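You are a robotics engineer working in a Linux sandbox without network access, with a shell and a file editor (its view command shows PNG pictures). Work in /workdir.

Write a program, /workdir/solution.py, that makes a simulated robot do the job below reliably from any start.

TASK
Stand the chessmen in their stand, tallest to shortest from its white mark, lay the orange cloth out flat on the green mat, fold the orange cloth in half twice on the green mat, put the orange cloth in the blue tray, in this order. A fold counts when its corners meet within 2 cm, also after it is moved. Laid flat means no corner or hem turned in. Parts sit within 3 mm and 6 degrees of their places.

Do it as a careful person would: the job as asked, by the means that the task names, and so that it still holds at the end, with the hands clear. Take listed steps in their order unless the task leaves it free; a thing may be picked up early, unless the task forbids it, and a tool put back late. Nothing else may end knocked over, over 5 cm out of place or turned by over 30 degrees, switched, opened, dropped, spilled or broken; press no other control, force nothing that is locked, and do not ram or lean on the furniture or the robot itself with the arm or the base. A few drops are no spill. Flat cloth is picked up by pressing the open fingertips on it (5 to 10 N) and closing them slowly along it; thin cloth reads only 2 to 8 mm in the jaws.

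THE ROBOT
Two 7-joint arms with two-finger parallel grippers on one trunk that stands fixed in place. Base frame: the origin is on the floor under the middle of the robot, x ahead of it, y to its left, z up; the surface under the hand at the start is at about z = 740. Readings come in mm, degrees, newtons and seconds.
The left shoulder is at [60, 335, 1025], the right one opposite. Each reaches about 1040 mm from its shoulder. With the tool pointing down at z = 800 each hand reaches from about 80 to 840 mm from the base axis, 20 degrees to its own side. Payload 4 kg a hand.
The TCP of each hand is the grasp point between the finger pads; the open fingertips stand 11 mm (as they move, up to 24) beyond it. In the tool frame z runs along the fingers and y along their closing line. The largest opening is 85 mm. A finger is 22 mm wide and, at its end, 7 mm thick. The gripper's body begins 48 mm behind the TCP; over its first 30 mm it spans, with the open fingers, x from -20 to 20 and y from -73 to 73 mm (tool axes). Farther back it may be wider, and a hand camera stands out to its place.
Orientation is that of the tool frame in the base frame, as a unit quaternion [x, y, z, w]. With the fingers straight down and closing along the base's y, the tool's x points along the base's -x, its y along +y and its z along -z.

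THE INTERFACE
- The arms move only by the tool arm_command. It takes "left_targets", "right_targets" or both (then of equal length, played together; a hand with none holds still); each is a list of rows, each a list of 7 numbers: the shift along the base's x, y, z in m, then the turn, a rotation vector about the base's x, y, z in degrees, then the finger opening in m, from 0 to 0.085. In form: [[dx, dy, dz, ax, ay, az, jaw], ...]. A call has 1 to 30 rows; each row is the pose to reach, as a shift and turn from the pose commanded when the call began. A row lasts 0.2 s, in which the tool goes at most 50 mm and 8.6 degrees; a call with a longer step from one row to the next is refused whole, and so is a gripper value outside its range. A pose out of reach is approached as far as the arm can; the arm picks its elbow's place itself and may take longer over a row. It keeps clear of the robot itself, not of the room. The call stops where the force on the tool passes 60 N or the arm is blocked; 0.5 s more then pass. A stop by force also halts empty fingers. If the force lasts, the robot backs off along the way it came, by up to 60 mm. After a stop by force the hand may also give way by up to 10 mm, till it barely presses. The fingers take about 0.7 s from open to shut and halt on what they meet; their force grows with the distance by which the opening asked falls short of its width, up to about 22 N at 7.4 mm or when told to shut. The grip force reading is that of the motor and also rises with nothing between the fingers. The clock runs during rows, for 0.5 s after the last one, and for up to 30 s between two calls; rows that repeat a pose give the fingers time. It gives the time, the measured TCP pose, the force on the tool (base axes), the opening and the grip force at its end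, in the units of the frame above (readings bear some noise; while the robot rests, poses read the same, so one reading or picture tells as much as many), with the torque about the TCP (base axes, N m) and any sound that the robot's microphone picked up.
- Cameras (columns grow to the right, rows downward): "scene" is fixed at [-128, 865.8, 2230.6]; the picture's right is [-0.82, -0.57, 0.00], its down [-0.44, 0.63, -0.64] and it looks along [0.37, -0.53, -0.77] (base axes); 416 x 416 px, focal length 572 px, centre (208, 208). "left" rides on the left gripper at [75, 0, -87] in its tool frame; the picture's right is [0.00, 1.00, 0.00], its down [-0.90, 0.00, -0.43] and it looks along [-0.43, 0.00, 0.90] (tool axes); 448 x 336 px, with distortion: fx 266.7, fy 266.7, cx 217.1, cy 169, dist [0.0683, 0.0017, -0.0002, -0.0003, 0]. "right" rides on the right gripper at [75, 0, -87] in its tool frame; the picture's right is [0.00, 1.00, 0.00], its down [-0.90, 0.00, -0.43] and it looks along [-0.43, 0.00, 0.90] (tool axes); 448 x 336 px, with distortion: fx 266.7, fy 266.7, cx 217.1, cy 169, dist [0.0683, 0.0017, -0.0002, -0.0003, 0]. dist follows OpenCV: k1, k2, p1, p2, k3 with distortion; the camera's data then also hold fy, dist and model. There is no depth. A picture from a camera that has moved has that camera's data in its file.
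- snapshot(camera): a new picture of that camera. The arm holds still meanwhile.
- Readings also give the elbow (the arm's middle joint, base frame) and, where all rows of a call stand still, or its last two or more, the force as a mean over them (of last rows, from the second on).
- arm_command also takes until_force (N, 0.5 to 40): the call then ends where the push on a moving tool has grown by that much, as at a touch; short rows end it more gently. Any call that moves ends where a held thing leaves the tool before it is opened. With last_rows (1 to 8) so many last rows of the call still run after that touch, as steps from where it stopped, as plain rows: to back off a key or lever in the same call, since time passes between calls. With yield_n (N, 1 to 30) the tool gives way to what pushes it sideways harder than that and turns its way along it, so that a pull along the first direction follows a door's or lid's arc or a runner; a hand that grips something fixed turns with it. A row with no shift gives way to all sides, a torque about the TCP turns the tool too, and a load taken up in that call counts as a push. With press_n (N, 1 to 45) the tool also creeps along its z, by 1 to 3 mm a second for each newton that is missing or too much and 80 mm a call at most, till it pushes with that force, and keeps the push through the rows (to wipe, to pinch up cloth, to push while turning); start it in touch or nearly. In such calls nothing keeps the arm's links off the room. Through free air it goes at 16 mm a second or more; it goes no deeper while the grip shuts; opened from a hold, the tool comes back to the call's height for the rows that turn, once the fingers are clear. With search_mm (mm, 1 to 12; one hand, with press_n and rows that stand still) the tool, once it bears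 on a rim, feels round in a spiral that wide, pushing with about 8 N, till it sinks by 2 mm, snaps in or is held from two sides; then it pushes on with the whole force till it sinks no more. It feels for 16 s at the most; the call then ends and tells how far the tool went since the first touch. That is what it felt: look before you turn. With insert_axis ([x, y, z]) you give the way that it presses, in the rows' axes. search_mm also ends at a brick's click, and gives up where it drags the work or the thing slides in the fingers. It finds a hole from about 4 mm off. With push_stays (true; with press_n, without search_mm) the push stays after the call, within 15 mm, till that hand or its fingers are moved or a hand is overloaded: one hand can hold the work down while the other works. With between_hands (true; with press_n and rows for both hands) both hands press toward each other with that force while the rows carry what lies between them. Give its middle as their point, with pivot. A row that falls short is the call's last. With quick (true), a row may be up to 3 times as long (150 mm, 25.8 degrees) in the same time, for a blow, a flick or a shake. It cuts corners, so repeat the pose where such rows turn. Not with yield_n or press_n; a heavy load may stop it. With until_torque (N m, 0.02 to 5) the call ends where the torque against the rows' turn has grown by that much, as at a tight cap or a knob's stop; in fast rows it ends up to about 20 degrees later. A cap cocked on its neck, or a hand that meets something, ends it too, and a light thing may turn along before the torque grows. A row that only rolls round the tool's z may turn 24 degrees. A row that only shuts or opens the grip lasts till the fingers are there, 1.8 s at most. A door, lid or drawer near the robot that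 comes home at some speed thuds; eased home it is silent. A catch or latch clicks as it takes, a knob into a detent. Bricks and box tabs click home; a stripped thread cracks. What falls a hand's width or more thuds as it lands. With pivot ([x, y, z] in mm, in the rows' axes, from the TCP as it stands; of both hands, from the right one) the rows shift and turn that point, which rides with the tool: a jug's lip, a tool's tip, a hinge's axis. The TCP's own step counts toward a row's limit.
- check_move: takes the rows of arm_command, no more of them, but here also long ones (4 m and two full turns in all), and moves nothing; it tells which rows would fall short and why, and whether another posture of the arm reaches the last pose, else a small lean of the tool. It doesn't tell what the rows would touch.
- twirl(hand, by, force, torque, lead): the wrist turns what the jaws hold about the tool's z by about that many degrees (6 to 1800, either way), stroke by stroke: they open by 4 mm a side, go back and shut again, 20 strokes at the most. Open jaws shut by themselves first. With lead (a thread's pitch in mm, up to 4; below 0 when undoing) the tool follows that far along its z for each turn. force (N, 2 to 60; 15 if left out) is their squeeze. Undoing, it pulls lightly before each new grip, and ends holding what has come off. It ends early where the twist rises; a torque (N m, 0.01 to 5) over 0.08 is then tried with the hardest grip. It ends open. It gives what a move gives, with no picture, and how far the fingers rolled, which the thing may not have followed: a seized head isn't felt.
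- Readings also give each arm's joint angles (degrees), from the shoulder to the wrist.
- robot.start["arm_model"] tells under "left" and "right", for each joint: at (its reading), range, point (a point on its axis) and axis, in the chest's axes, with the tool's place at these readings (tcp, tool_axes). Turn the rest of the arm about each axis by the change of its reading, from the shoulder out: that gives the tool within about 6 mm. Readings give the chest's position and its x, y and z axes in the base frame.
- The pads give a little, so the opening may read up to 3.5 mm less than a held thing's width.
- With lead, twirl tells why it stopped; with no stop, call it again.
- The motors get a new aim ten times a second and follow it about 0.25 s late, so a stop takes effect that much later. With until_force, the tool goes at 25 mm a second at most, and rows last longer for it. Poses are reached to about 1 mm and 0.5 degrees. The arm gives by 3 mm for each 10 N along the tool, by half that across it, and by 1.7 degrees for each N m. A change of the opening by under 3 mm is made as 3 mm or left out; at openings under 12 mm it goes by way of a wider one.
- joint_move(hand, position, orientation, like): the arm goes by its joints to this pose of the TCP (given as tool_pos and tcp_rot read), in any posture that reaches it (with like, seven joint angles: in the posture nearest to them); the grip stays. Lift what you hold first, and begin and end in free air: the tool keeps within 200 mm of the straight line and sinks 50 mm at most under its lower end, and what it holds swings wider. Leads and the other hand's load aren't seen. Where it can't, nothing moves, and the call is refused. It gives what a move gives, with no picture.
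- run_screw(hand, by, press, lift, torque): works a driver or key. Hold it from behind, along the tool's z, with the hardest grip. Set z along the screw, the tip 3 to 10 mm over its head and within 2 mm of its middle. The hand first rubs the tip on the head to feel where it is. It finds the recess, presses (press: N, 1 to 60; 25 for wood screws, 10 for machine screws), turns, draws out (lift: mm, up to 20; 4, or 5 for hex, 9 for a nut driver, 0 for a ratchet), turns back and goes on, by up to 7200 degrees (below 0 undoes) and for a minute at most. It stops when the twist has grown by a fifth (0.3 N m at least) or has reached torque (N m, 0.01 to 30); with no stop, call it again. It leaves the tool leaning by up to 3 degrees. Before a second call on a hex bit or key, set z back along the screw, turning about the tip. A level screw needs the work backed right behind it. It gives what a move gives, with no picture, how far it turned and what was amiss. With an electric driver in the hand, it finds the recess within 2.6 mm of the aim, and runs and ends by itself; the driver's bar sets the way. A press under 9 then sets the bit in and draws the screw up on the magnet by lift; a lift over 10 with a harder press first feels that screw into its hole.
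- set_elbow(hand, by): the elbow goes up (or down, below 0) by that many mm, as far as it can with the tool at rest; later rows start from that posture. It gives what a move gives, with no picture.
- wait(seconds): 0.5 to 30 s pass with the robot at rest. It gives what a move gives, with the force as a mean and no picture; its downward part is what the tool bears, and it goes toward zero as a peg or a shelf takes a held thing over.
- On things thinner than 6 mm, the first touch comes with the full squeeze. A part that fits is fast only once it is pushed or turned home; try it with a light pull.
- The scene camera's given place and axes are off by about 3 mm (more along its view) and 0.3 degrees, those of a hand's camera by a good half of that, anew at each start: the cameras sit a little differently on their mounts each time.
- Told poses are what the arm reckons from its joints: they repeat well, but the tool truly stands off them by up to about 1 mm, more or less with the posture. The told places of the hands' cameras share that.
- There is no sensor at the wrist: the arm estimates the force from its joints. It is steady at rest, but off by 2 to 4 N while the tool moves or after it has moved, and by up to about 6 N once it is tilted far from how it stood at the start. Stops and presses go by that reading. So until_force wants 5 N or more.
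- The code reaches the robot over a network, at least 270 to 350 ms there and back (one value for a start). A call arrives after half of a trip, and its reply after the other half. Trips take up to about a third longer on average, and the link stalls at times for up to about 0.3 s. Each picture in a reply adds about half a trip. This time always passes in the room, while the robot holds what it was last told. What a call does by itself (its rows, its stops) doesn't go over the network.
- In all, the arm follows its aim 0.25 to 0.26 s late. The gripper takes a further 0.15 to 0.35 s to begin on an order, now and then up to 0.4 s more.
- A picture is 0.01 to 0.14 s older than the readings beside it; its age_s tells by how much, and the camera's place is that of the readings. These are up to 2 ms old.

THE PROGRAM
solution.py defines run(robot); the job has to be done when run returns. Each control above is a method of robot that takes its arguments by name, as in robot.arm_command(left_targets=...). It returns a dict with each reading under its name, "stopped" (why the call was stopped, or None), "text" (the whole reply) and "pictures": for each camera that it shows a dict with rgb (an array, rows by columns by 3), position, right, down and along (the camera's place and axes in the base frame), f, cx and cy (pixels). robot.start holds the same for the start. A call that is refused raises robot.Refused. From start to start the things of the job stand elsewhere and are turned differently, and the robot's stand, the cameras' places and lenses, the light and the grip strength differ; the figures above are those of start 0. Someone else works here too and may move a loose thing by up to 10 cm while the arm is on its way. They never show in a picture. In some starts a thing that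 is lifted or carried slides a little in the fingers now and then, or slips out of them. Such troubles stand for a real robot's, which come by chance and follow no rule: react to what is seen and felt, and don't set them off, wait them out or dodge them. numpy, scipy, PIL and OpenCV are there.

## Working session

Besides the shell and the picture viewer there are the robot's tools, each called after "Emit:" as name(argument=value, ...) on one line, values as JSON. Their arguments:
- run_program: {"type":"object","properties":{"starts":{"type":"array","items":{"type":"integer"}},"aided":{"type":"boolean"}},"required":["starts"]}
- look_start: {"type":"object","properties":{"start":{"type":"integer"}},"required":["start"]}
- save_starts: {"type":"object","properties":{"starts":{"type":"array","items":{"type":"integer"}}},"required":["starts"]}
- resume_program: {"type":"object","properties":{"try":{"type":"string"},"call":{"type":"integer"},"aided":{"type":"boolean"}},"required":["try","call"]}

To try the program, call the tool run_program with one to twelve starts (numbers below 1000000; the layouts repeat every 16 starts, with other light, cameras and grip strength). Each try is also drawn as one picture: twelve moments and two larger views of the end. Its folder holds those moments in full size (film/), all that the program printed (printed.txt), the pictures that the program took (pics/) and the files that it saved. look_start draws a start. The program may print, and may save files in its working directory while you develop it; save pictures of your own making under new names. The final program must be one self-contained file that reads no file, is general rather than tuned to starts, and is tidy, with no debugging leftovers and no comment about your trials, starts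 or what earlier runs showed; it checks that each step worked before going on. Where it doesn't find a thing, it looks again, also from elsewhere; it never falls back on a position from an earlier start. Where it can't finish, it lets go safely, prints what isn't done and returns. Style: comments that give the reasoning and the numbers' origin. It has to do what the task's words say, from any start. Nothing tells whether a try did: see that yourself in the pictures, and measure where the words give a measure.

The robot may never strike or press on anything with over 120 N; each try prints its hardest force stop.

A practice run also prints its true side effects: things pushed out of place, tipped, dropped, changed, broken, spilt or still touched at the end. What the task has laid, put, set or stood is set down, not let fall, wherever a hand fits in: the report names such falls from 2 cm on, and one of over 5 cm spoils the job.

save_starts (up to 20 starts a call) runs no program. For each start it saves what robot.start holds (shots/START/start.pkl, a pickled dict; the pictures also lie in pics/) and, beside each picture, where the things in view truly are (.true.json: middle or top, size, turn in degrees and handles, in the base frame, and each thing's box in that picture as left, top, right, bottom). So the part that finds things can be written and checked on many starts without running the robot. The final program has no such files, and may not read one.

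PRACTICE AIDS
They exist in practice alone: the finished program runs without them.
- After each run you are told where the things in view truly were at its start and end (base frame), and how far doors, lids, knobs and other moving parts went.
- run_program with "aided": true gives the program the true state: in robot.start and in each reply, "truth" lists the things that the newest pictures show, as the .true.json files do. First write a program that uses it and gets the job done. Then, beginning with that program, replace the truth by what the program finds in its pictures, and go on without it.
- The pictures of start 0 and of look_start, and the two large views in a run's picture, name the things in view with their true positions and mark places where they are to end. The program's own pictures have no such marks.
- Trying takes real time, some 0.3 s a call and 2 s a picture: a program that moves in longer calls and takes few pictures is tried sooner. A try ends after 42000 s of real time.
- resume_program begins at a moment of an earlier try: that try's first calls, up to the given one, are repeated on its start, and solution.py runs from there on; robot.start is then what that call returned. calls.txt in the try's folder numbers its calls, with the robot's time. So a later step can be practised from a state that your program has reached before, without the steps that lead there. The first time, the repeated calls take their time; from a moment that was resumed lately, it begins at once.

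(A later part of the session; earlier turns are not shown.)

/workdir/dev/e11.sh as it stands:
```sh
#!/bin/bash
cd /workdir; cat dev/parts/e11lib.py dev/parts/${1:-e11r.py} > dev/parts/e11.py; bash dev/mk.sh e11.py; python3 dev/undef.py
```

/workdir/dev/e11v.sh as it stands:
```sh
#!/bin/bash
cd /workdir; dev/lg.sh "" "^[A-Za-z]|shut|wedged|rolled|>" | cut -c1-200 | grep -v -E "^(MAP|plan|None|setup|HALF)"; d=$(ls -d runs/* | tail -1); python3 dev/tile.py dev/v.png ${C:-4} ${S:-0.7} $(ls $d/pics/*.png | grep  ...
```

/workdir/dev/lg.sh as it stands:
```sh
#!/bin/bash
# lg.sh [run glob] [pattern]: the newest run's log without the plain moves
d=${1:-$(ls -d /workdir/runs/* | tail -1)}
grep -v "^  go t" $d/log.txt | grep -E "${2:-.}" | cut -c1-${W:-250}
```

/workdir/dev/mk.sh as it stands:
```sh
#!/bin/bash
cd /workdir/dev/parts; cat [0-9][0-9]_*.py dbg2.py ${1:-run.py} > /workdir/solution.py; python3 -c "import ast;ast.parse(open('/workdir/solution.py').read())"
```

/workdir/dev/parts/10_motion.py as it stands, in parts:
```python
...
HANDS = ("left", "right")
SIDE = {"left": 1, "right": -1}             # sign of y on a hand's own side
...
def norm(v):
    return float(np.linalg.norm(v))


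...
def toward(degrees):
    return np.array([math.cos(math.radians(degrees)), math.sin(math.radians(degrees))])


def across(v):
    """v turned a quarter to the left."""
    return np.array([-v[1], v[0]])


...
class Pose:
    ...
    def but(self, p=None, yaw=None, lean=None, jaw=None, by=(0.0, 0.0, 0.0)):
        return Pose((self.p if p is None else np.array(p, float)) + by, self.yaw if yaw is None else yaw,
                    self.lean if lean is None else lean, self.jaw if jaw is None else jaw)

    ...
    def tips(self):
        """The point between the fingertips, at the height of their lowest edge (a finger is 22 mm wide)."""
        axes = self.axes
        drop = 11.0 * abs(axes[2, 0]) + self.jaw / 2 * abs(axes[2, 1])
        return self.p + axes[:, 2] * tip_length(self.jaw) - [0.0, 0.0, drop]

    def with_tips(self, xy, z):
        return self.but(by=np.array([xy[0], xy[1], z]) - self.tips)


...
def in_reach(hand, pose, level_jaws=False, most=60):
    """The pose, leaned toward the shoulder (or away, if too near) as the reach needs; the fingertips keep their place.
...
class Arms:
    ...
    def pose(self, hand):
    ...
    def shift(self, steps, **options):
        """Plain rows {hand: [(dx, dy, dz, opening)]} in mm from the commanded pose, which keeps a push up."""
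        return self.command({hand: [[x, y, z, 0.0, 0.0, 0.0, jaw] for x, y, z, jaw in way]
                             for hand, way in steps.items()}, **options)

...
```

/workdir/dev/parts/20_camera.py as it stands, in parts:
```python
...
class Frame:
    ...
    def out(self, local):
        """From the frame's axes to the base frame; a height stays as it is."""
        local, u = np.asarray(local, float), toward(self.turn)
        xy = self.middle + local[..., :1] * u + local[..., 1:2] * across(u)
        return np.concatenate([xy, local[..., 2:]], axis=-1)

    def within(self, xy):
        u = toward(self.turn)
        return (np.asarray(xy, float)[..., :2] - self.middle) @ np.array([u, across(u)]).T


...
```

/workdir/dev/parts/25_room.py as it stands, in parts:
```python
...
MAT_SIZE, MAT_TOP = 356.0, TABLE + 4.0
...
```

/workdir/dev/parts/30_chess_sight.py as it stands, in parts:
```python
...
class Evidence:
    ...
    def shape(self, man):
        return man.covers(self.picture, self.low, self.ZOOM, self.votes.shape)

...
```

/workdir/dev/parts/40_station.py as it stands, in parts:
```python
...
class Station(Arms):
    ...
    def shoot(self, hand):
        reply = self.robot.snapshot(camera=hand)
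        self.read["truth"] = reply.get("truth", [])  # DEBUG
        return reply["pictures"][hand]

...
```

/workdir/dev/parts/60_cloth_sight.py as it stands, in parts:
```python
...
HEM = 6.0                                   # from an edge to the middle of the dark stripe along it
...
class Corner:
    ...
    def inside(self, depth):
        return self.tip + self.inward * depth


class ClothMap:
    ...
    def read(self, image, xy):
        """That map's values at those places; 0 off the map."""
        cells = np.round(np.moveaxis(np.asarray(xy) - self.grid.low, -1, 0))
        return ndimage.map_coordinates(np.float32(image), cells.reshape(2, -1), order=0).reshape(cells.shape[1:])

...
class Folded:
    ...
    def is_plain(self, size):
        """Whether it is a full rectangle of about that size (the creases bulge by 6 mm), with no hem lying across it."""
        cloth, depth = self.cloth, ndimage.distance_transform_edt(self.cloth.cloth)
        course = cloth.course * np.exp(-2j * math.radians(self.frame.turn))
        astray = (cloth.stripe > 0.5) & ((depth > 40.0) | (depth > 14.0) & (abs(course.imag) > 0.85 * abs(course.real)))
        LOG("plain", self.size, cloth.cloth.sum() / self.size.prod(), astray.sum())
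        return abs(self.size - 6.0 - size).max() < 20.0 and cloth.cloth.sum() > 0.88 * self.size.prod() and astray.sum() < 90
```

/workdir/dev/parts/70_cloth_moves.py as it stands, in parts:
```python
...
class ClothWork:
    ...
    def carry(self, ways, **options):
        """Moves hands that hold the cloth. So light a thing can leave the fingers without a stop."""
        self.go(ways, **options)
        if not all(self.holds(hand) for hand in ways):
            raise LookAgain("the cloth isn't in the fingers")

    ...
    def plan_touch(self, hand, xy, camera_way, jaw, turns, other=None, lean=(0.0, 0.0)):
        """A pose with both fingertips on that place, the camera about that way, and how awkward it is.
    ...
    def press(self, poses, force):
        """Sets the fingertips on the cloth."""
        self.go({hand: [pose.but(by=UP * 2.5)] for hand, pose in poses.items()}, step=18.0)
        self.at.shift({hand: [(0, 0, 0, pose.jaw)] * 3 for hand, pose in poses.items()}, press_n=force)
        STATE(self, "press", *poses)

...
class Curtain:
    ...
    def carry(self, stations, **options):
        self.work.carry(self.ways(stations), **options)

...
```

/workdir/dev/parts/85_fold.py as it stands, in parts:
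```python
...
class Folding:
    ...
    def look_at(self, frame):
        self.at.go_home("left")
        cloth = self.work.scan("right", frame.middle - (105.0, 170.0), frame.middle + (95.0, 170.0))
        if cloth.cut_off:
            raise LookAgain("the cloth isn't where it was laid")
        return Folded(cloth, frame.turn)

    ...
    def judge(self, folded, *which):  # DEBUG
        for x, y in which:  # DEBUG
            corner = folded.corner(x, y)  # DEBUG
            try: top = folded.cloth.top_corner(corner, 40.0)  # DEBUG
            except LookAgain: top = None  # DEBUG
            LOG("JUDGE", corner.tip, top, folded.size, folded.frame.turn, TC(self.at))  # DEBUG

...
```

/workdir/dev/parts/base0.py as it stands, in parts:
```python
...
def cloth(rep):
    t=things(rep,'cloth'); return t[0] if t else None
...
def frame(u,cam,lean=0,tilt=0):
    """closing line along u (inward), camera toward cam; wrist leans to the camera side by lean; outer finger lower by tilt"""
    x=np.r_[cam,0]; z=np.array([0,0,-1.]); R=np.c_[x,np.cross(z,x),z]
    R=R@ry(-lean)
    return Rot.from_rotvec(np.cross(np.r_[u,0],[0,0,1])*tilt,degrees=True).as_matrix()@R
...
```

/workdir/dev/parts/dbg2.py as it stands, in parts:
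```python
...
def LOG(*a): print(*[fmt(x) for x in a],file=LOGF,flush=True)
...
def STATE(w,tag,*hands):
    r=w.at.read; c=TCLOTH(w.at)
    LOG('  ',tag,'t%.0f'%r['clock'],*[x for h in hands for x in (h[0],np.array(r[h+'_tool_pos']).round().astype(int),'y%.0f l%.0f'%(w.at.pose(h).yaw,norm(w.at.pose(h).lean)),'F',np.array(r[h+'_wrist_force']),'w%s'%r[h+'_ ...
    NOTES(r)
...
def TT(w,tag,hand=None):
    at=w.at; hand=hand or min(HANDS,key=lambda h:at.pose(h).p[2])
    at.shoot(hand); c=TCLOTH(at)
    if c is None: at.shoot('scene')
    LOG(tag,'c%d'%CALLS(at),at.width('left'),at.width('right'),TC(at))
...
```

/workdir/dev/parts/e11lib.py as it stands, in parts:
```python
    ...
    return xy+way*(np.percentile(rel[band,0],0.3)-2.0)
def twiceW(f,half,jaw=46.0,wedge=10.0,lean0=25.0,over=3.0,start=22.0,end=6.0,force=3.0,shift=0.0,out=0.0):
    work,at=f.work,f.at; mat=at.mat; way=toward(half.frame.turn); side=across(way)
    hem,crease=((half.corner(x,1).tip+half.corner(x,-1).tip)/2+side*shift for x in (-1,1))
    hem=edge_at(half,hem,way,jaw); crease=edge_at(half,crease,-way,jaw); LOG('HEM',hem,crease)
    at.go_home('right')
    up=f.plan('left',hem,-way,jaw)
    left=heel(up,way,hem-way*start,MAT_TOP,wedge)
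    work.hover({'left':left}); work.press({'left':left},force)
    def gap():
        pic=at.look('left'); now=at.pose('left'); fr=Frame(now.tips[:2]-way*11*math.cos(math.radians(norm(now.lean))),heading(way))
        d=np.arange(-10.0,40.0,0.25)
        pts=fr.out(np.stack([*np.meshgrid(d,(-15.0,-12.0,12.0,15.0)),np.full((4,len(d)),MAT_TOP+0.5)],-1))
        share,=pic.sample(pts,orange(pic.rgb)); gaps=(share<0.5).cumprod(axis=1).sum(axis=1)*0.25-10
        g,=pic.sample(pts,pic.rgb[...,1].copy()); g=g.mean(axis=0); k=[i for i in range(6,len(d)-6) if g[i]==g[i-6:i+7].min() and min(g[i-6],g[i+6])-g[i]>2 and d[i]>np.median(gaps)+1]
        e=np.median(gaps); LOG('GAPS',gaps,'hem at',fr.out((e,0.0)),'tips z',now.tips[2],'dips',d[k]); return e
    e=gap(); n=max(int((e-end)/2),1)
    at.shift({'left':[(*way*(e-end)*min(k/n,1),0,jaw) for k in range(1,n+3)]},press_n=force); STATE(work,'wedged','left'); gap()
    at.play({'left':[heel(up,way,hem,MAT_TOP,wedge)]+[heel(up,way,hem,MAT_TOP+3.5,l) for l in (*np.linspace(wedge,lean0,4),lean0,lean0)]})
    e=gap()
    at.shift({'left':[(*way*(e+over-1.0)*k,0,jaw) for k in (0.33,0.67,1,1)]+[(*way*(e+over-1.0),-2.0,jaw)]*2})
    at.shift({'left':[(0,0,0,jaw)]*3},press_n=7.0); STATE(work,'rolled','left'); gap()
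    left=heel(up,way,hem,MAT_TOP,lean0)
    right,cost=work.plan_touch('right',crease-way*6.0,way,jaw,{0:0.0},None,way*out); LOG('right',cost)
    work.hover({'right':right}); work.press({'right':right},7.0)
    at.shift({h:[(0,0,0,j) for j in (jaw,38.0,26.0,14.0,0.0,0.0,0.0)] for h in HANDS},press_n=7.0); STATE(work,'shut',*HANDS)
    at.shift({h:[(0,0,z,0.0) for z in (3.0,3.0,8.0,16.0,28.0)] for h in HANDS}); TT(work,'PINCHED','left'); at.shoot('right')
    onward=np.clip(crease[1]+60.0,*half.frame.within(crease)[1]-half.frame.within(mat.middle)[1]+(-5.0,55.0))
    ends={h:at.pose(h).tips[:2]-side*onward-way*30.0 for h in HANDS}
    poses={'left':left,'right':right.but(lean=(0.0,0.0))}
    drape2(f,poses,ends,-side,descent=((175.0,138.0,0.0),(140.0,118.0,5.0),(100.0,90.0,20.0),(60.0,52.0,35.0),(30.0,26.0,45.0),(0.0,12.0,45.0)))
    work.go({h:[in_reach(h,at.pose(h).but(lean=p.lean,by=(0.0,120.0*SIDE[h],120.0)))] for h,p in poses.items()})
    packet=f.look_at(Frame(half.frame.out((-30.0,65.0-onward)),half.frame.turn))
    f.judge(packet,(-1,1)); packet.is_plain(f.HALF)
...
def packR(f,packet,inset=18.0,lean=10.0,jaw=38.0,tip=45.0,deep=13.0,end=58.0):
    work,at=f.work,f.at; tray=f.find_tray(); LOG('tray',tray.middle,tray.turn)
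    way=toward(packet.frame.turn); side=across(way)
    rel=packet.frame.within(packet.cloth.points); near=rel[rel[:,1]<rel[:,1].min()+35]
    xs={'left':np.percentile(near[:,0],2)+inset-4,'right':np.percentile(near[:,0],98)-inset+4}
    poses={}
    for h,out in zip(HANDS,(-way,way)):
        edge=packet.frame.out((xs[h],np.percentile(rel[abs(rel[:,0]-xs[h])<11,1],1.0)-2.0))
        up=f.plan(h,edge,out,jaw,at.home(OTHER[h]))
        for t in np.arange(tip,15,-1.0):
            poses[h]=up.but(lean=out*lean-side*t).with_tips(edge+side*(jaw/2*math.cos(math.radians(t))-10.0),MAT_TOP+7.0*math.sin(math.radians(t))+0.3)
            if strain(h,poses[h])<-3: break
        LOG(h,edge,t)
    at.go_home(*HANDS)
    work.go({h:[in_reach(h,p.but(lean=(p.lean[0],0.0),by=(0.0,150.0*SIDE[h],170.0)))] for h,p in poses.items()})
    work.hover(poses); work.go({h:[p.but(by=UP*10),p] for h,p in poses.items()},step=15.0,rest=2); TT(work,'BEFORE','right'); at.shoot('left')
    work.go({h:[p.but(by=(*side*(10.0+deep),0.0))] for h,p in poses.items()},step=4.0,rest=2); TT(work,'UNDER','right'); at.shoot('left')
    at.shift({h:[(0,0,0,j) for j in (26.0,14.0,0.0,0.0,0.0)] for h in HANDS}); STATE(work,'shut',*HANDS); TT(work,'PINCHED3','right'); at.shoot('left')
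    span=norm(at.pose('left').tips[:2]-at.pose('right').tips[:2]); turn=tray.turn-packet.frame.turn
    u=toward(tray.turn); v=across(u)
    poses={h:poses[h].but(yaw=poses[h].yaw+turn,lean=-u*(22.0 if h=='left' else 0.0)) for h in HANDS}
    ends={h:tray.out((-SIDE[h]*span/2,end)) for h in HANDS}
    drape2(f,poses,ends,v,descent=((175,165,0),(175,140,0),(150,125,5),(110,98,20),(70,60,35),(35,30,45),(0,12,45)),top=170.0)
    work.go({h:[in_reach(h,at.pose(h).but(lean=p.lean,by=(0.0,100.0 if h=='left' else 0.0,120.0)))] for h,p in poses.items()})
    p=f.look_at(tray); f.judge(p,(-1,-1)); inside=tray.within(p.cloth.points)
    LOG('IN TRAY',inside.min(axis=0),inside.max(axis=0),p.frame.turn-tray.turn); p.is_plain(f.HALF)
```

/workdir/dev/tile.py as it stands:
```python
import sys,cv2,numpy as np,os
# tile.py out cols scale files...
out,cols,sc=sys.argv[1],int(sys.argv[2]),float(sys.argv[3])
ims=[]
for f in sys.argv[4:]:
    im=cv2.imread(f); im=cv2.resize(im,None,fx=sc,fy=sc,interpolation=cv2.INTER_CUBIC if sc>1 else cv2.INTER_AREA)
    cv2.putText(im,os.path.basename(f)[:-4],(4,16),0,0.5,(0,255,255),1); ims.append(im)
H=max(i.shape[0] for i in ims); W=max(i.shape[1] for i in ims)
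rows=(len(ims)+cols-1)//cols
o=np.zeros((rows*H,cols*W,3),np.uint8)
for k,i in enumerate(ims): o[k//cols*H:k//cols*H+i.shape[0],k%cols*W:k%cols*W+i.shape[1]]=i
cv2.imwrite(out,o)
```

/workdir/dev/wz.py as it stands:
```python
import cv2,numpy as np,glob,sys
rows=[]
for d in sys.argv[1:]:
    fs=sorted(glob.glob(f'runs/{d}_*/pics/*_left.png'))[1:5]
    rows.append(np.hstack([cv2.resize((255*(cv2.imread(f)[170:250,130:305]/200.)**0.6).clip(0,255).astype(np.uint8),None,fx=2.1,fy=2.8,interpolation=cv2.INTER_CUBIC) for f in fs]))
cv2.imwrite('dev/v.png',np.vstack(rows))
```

View /workdir/dev/v.png

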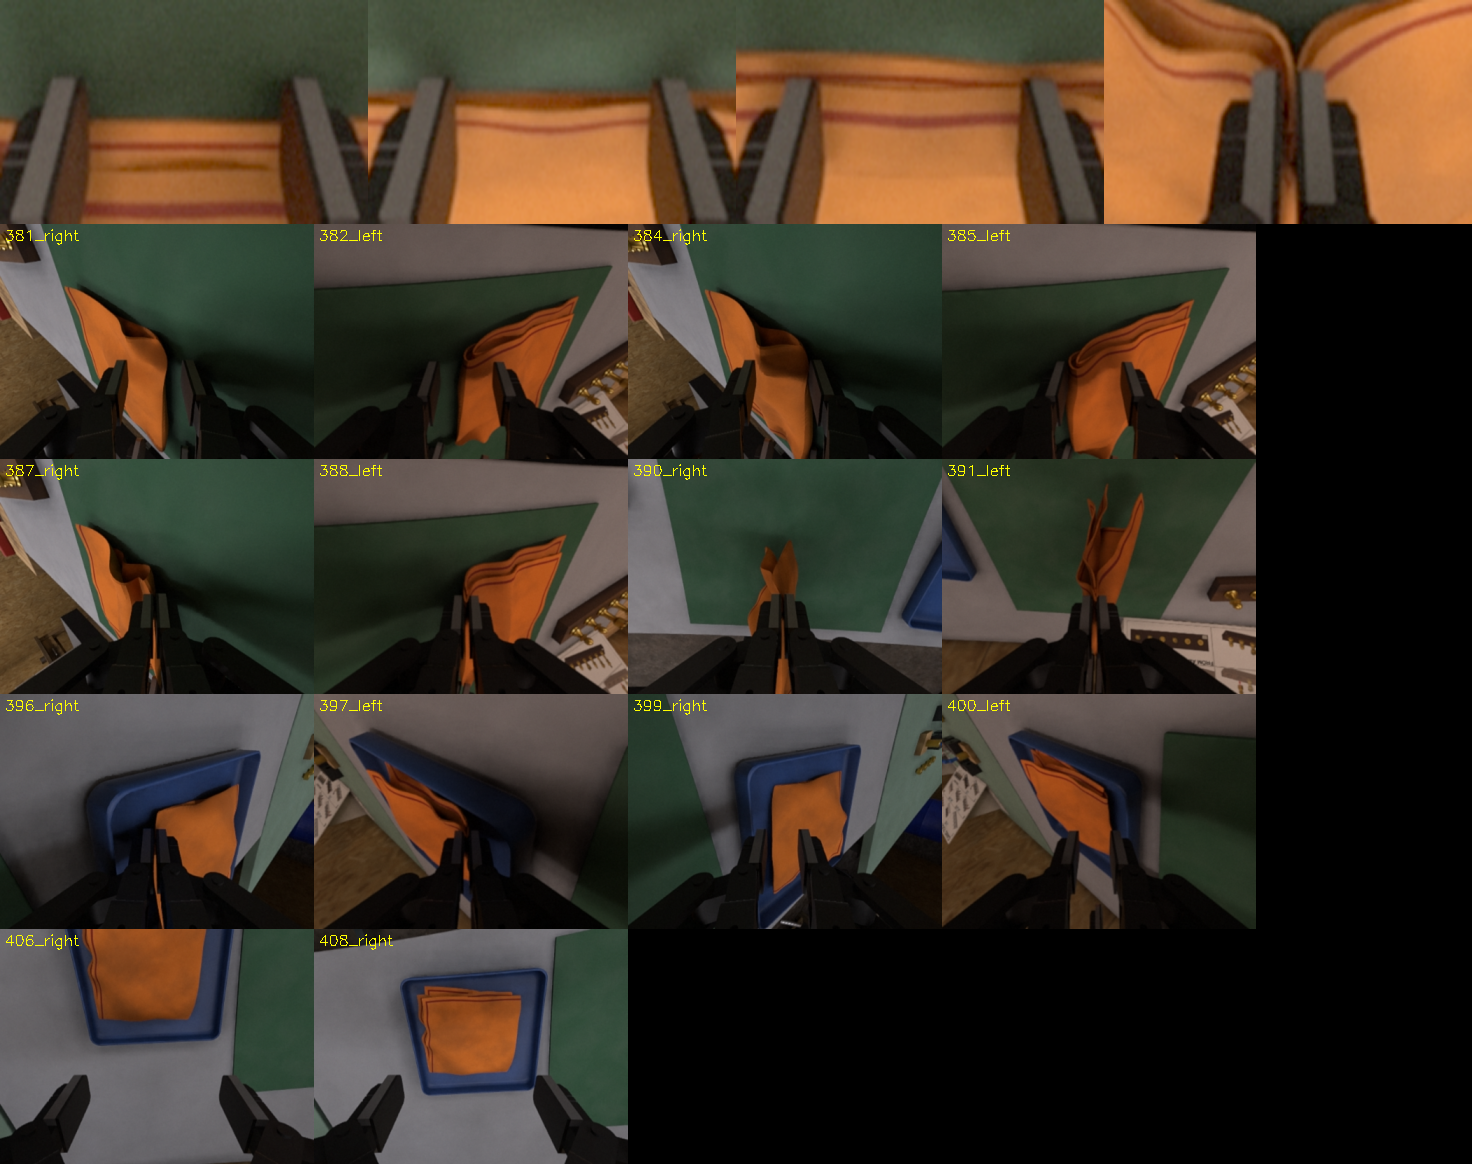

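```bash
cd /workdir && python3 - <<'EOF'
p='dev/parts/e11lib.py'; s=open(p).read()
a=s.index("    e=gap(); n=max(int((e-end)/2),1)"); b=s.index("    right,cost=work.plan_touch('right',crease-way*6.0")
s=s[:a]+"""    e=gap(); n=max(int((e-end)/2),1)
    at.shift({'left':[(*way*(e-end)*min(k/n,1),0,jaw) for k in range(1,n+3)]},press_n=force); STATE(work,'wedged','left'); e=gap()
    at.shift({'left':[(0,0,2.5,jaw)]*2+[(*way*(e+over-1.0)*k,2.5,jaw) for k in (0.33,0.67,1,1)]+[(*way*(e+over-1.0),0.0,jaw)]*2})
    at.shift({'left':[(0,0,0,jaw)]*3},press_n=10.0); STATE(work,'rolled','left'); gap()
"""+s[b:]
s=s.replace("jaw=46.0,wedge=10.0,lean0=25.0,over=3.0,start=22.0,end=6.0,","jaw=33.0,wedge=22.0,lean0=25.0,over=2.0,start=14.0,end=3.0,")
s=s.replace("(-15.0,-12.0,12.0,15.0)","(-9.0,-5.0,5.0,9.0)")
s=s.replace("work.press({'right':right},7.0)\n    at.shift({h:[(0,0,0,j) for j in (jaw,38.0,26.0,14.0,0.0,0.0,0.0)] for h in HANDS},press_n=7.0)","work.press({'right':right},10.0)\n    at.shift({h:[(0,0,0,j) for j in (jaw,28.0,22.0,14.0,0.0,0.0,0.0)] for h in HANDS},press_n=10.0)")
a=s.index("    poses={h:poses[h].but(yaw=poses[h].yaw+turn,lean=-u*(22.0 if h=='left' else 0.0)) for h in HANDS}\n    ends={h:tray.out((-SIDE[h]*span/2,end))")
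s=s[:a]+"""    tow2(f,poses,packet.frame.turn,tray)
    p=f.look_at(tray); f.judge(p,(-1,1)); inside=tray.within(p.cloth.points)
    LOG('IN TRAY',inside.min(axis=0),inside.max(axis=0),p.frame.turn-tray.turn); p.is_plain(f.HALF)
def tow2(f,poses,turn0,tray,high=80.0,end=-62.0,tip=20.0):
    work,at=f.work,f.at
    L,R=(at.pose(h).tips[:2] for h in HANDS); mid=(L+R)/2; span=norm(L-R)
    def st(xy,z,turn,l):
        u=toward(turn); v=across(u)
        return {h:in_reach(h,poses[h].but(yaw=poses[h].yaw+turn-turn0,lean=-u*(22.0 if h=='left' else 0.0)-v*l,jaw=0.0).with_tips(xy-SIDE[h]*u*span/2,MAT_TOP+z)) for h in HANDS}
    def go(sts,**k): work.carry({h:[s[h] for s in sts] for h in HANDS},**k)
    v0=across(toward(turn0))
    go([st(mid+v0*8,45,turn0,25),st(mid+v0*15,high,turn0,15),st(tray.out((0,110)),high,tray.turn,10)],step=15.0); TT(work,'STAGE3','right'); at.shoot('left')
    go([st(tray.out((0,y)),z,tray.turn,tip) for y,z in ((40,high),(0,high-12),(end+30,42),(end,14))],step=12.0,rest=1); TT(work,'DOWN3','right'); at.shoot('left')
    LOG('leans',at.pose('left').lean,at.pose('right').lean)
    v=across(toward(tray.turn))
    at.shift({h:[(0,0,0,24.0)]*3+[(*v*-d,z,24.0) for d,z in ((3,8),(8,20),(12,40),(12,70))] for h in HANDS}); TT(work,'LET GO3','right'); at.shoot('left')
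    work.go({h:[in_reach(h,at.pose(h).but(by=(0.0,100.0 if h=='left' else 0.0,120.0)))] for h in HANDS})
"""
open(p,'w').write(s)
EOF
bash dev/e11.sh; sed -i 's/\[1:5\]/[1:4]/; s/fx=2.1,fy=2.8/fx=2.4,fy=2.4/' dev/wz.py
cat > dev/e11w.sh <<'EOF'
#!/bin/bash
cd /workdir; rm -f dev/v.png; bash dev/e11v.sh "$1" 2>&1 | grep -v -E "WEDGED|STEPPED|^HEM|^right 0|wedged|rolled|^BEFORE|^UNDER|^JUDGE|^tray" | sed -E 's/\[\[\[[0-9].*\]\] (top [0-9]+)\.00 (max [0-9.]+) pairs [0-9.]+ (\[\[.*)/\1 \2 \3/'; cp dev/v.png dev/v2.png; python3 dev/wz.py $(ls runs | tail -1 | cut -c1-3); python3 -c "
import cv2,numpy as np
a,b=cv2.imread('dev/v.png'),cv2.imread('dev/v2.png'); W=max(a.shape[1],b.shape[1]); cv2.imwrite('dev/v.png',np.vstack([np.pad(x,((0,0),(0,W-x.shape[1]),(0,0))) for x in (a,b)]))"
EOF
```

```text
(no output)
```

Emit:
resume_program(try="063_start58", call=276, aided=true)

```text
start 58: the program ran to its end; ended at 611 s after 28 calls; force stops 0; side effects: polishing cloth is still touched; picture: runs/101_start58/film.png
truly, at the start (base frame, mm): walnut display stand middle [637.0, 287.0, 750.0], turned -81.0 degrees; brass king middle [475.0, 137.0, 780.0], turned -68.0 degrees; brass queen middle [476.0, 380.0, 775.0], turned 122.0 degrees; brass bishop middle [550.0, 230.0, 770.0], turned -24.0 degrees; brass rook middle [550.0, 143.0, 765.0], turned 138.0 degrees; brass pawn middle [481.0, 196.0, 761.0], turned 138.0 degrees; brass pawn middle [460.0, 331.0, 761.0], turned -12.0 degrees; orange cloth middle [835.0, -335.0, 758.0], its own corners [[755.0, -291.0, 749.0], [752.0, -386.0, 751.0], [935.0, -331.0, 741.0], [875.0, -206.0, 741.0]], 35% lying open; green mat top [612.0, -80.0, 744.0], turned 90.0 degrees; blue tray top [556.0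, -390.0, 744.0], turned 85.0 degrees; blue tray middle [556.0, -390.0, 752.0], turned -95.0 degrees
truly, at the end (base frame, mm): walnut display stand middle [637.0, 288.0, 750.0], turned -82.0 degrees; brass king middle [622.0, 392.0, 792.0], turned -52.0 degrees; brass queen middle [628.0, 350.0, 787.0], turned 142.0 degrees; brass bishop middle [634.0, 309.0, 782.0], turned -4.0 degrees; brass rook middle [640.0, 267.0, 777.0], turned 157.0 degrees; brass pawn middle [646.0, 226.0, 773.0], turned 155.0 degrees; brass pawn middle [652.0, 184.0, 773.0], turned 4.0 degrees; orange cloth middle [550.0, -87.0, 790.0], its own corners [[508.0, -234.0, 752.0], [500.0, 56.0, 745.0], [491.0, -112.0, 775.0], [515.0, -96.0, 770.0]], 33% lying open; green mat top [612.0, -80.0, 744.0], turned 90.0 degrees; blue tray top [556.0, -390.0, 744.0], turned 85.0 degrees; blue tray middle [556.0, -390.0, 752.0], turned -95.0 degrees; chessmen leaflet middle [886.0, 220.0, 873.0], turned -90.0 degrees
the cloth isn't in the fingers
```

```bash
cd /workdir && bash dev/e11w.sh '11,13p;16p;25,32p'
```

```text
GAPS [15.8 15.8 15.8 16. ] hem at [496.6 -88.9] tips z 744.25 dips [24.8]
GAPS [5.5 5.5 5.8 6. ] hem at [499. -89.3] tips z 743.95 dips [12.5 19.8]
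GAPS [4.8 4.8 4.5 4.8] hem at [505.8 -88.8] tips z 743.93 dips [10.8 22. ]
  shut t606 l [504 -90 770] y0 l22 F [-2.8 0.7 10. ] w2.4 r [642 -90 769] y-180 l0 F [1. -3.9 10.4] w0.0
PINCHED c608 2.40 0.00 [[[507 -234 748] [499 56 745] [493 33 746] [502 -212 756]] top 788.00 max 290.11 pairs 23.77]
FAILED the cloth isn't in the fingers
```

View /workdir/dev/v.png

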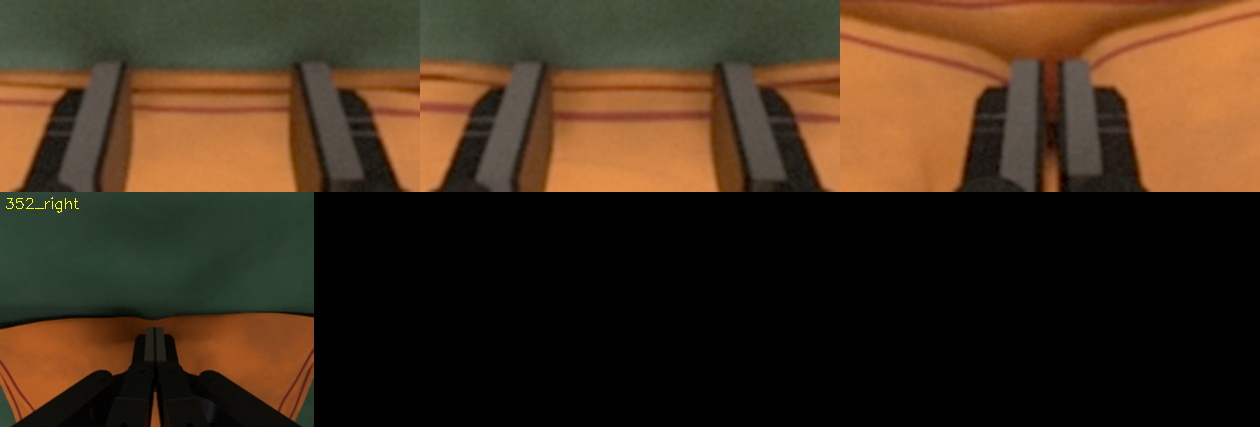

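```bash
cd /workdir; ls dev dev/parts; wc -l dev/parts/*.py; cat dev/e11.sh; cat dev/e11w.sh; ls runs | tail -5
```

```text
dev:
c1.py
c2.py
crop.py
e11.sh
e11v.sh
e11w.sh
e9.sh
fl.sh
fm.py
fo.sh
hm.py
hz.py
k2.py
kin.py
kites.py
last.sh
lg.sh
lib.py
m_left.png
m_right.png
m_scene.png
maps.sh
mk.sh
mont.py
o1.py
o2.py
o3.py
o4.py
o5.py
old_60_b.py
old_85_fold_b.py
old_85_fold_c.py
old_fold.py
old_sight.py
old_spread_kite.py
old_spread_tri.py
parts
pk.py
seq.py
show.sh
sm.py
sm.sh
t1.py
t10.py
t2.py
t3.py
t4.py
t5.py
t6.py
t7.py
t8.py
t9.py
tile.py
truth.py
undef.py
v.png
v2.png
wz.py
z.py

dev/parts:
10_motion.py
20_camera.py
25_room.py
30_chess_sight.py
40_station.py
50_chess.py
60_cloth_sight.py
70_cloth_moves.py
80_spread.py
85_fold.py
base0.py
dbg.py
dbg2.py
e1.py
e10.py
e11.py
e11lib.py
e11r.py
e2.py
e3.py
e4.py
e5.py
e6.py
e6a.py
e7.py
e8.py
e9.py
e9lib.py
e9r.py
e9x.py
e9y.py
exp1.py
r2.py
r3.py
run.py
   209 dev/parts/10_motion.py
   172 dev/parts/20_camera.py
    75 dev/parts/25_room.py
   281 dev/parts/30_chess_sight.py
    82 dev/parts/40_station.py
   330 dev/parts/50_chess.py
   214 dev/parts/60_cloth_sight.py
   241 dev/parts/70_cloth_moves.py
   194 dev/parts/80_spread.py
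   235 dev/parts/85_fold.py
   166 dev/parts/base0.py
    16 dev/parts/dbg.py
    68 dev/parts/dbg2.py
    21 dev/parts/e1.py
    13 dev/parts/e10.py
   145 dev/parts/e11.py
   139 dev/parts/e11lib.py
     6 dev/parts/e11r.py
    14 dev/parts/e2.py
    28 dev/parts/e3.py
    20 dev/parts/e4.py
     5 dev/parts/e5.py
     4 dev/parts/e6.py
    32 dev/parts/e6a.py
    16 dev/parts/e7.py
    14 dev/parts/e8.py
   196 dev/parts/e9.py
   131 dev/parts/e9lib.py
    65 dev/parts/e9r.py
    51 dev/parts/e9x.py
    63 dev/parts/e9y.py
     8 dev/parts/exp1.py
     5 dev/parts/r2.py
    13 dev/parts/r3.py
    26 dev/parts/run.py
  3298 total
#!/bin/bash
cd /workdir; cat dev/parts/e11lib.py dev/parts/${1:-e11r.py} > dev/parts/e11.py; bash dev/mk.sh e11.py; python3 dev/undef.py
#!/bin/bash
cd /workdir; rm -f dev/v.png; bash dev/e11v.sh "$1" 2>&1 | grep -v -E "WEDGED|STEPPED|^HEM|^right 0|wedged|rolled|^BEFORE|^UNDER|^JUDGE|^tray" | sed -E 's/\[\[\[[0-9].*\]\] (top [0-9]+)\.00 (max [0-9.]+) pairs [0-9.]+ (\[\[.*)/\1 \2 \3/'; cp dev/v.png dev/v2.png; python3 dev/wz.py $(ls runs | tail -1 | cut -c1-3); python3 -c "
import cv2,numpy as np
a,b=cv2.imread('dev/v.png'),cv2.imread('dev/v2.png'); W=max(a.shape[1],b.shape[1]); cv2.imwrite('dev/v.png',np.vstack([np.pad(x,((0,0),(0,W-x.shape[1]),(0,0))) for x in (a,b)]))"
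097_start58
098_start58
099_start58
100_start58
101_start58
```

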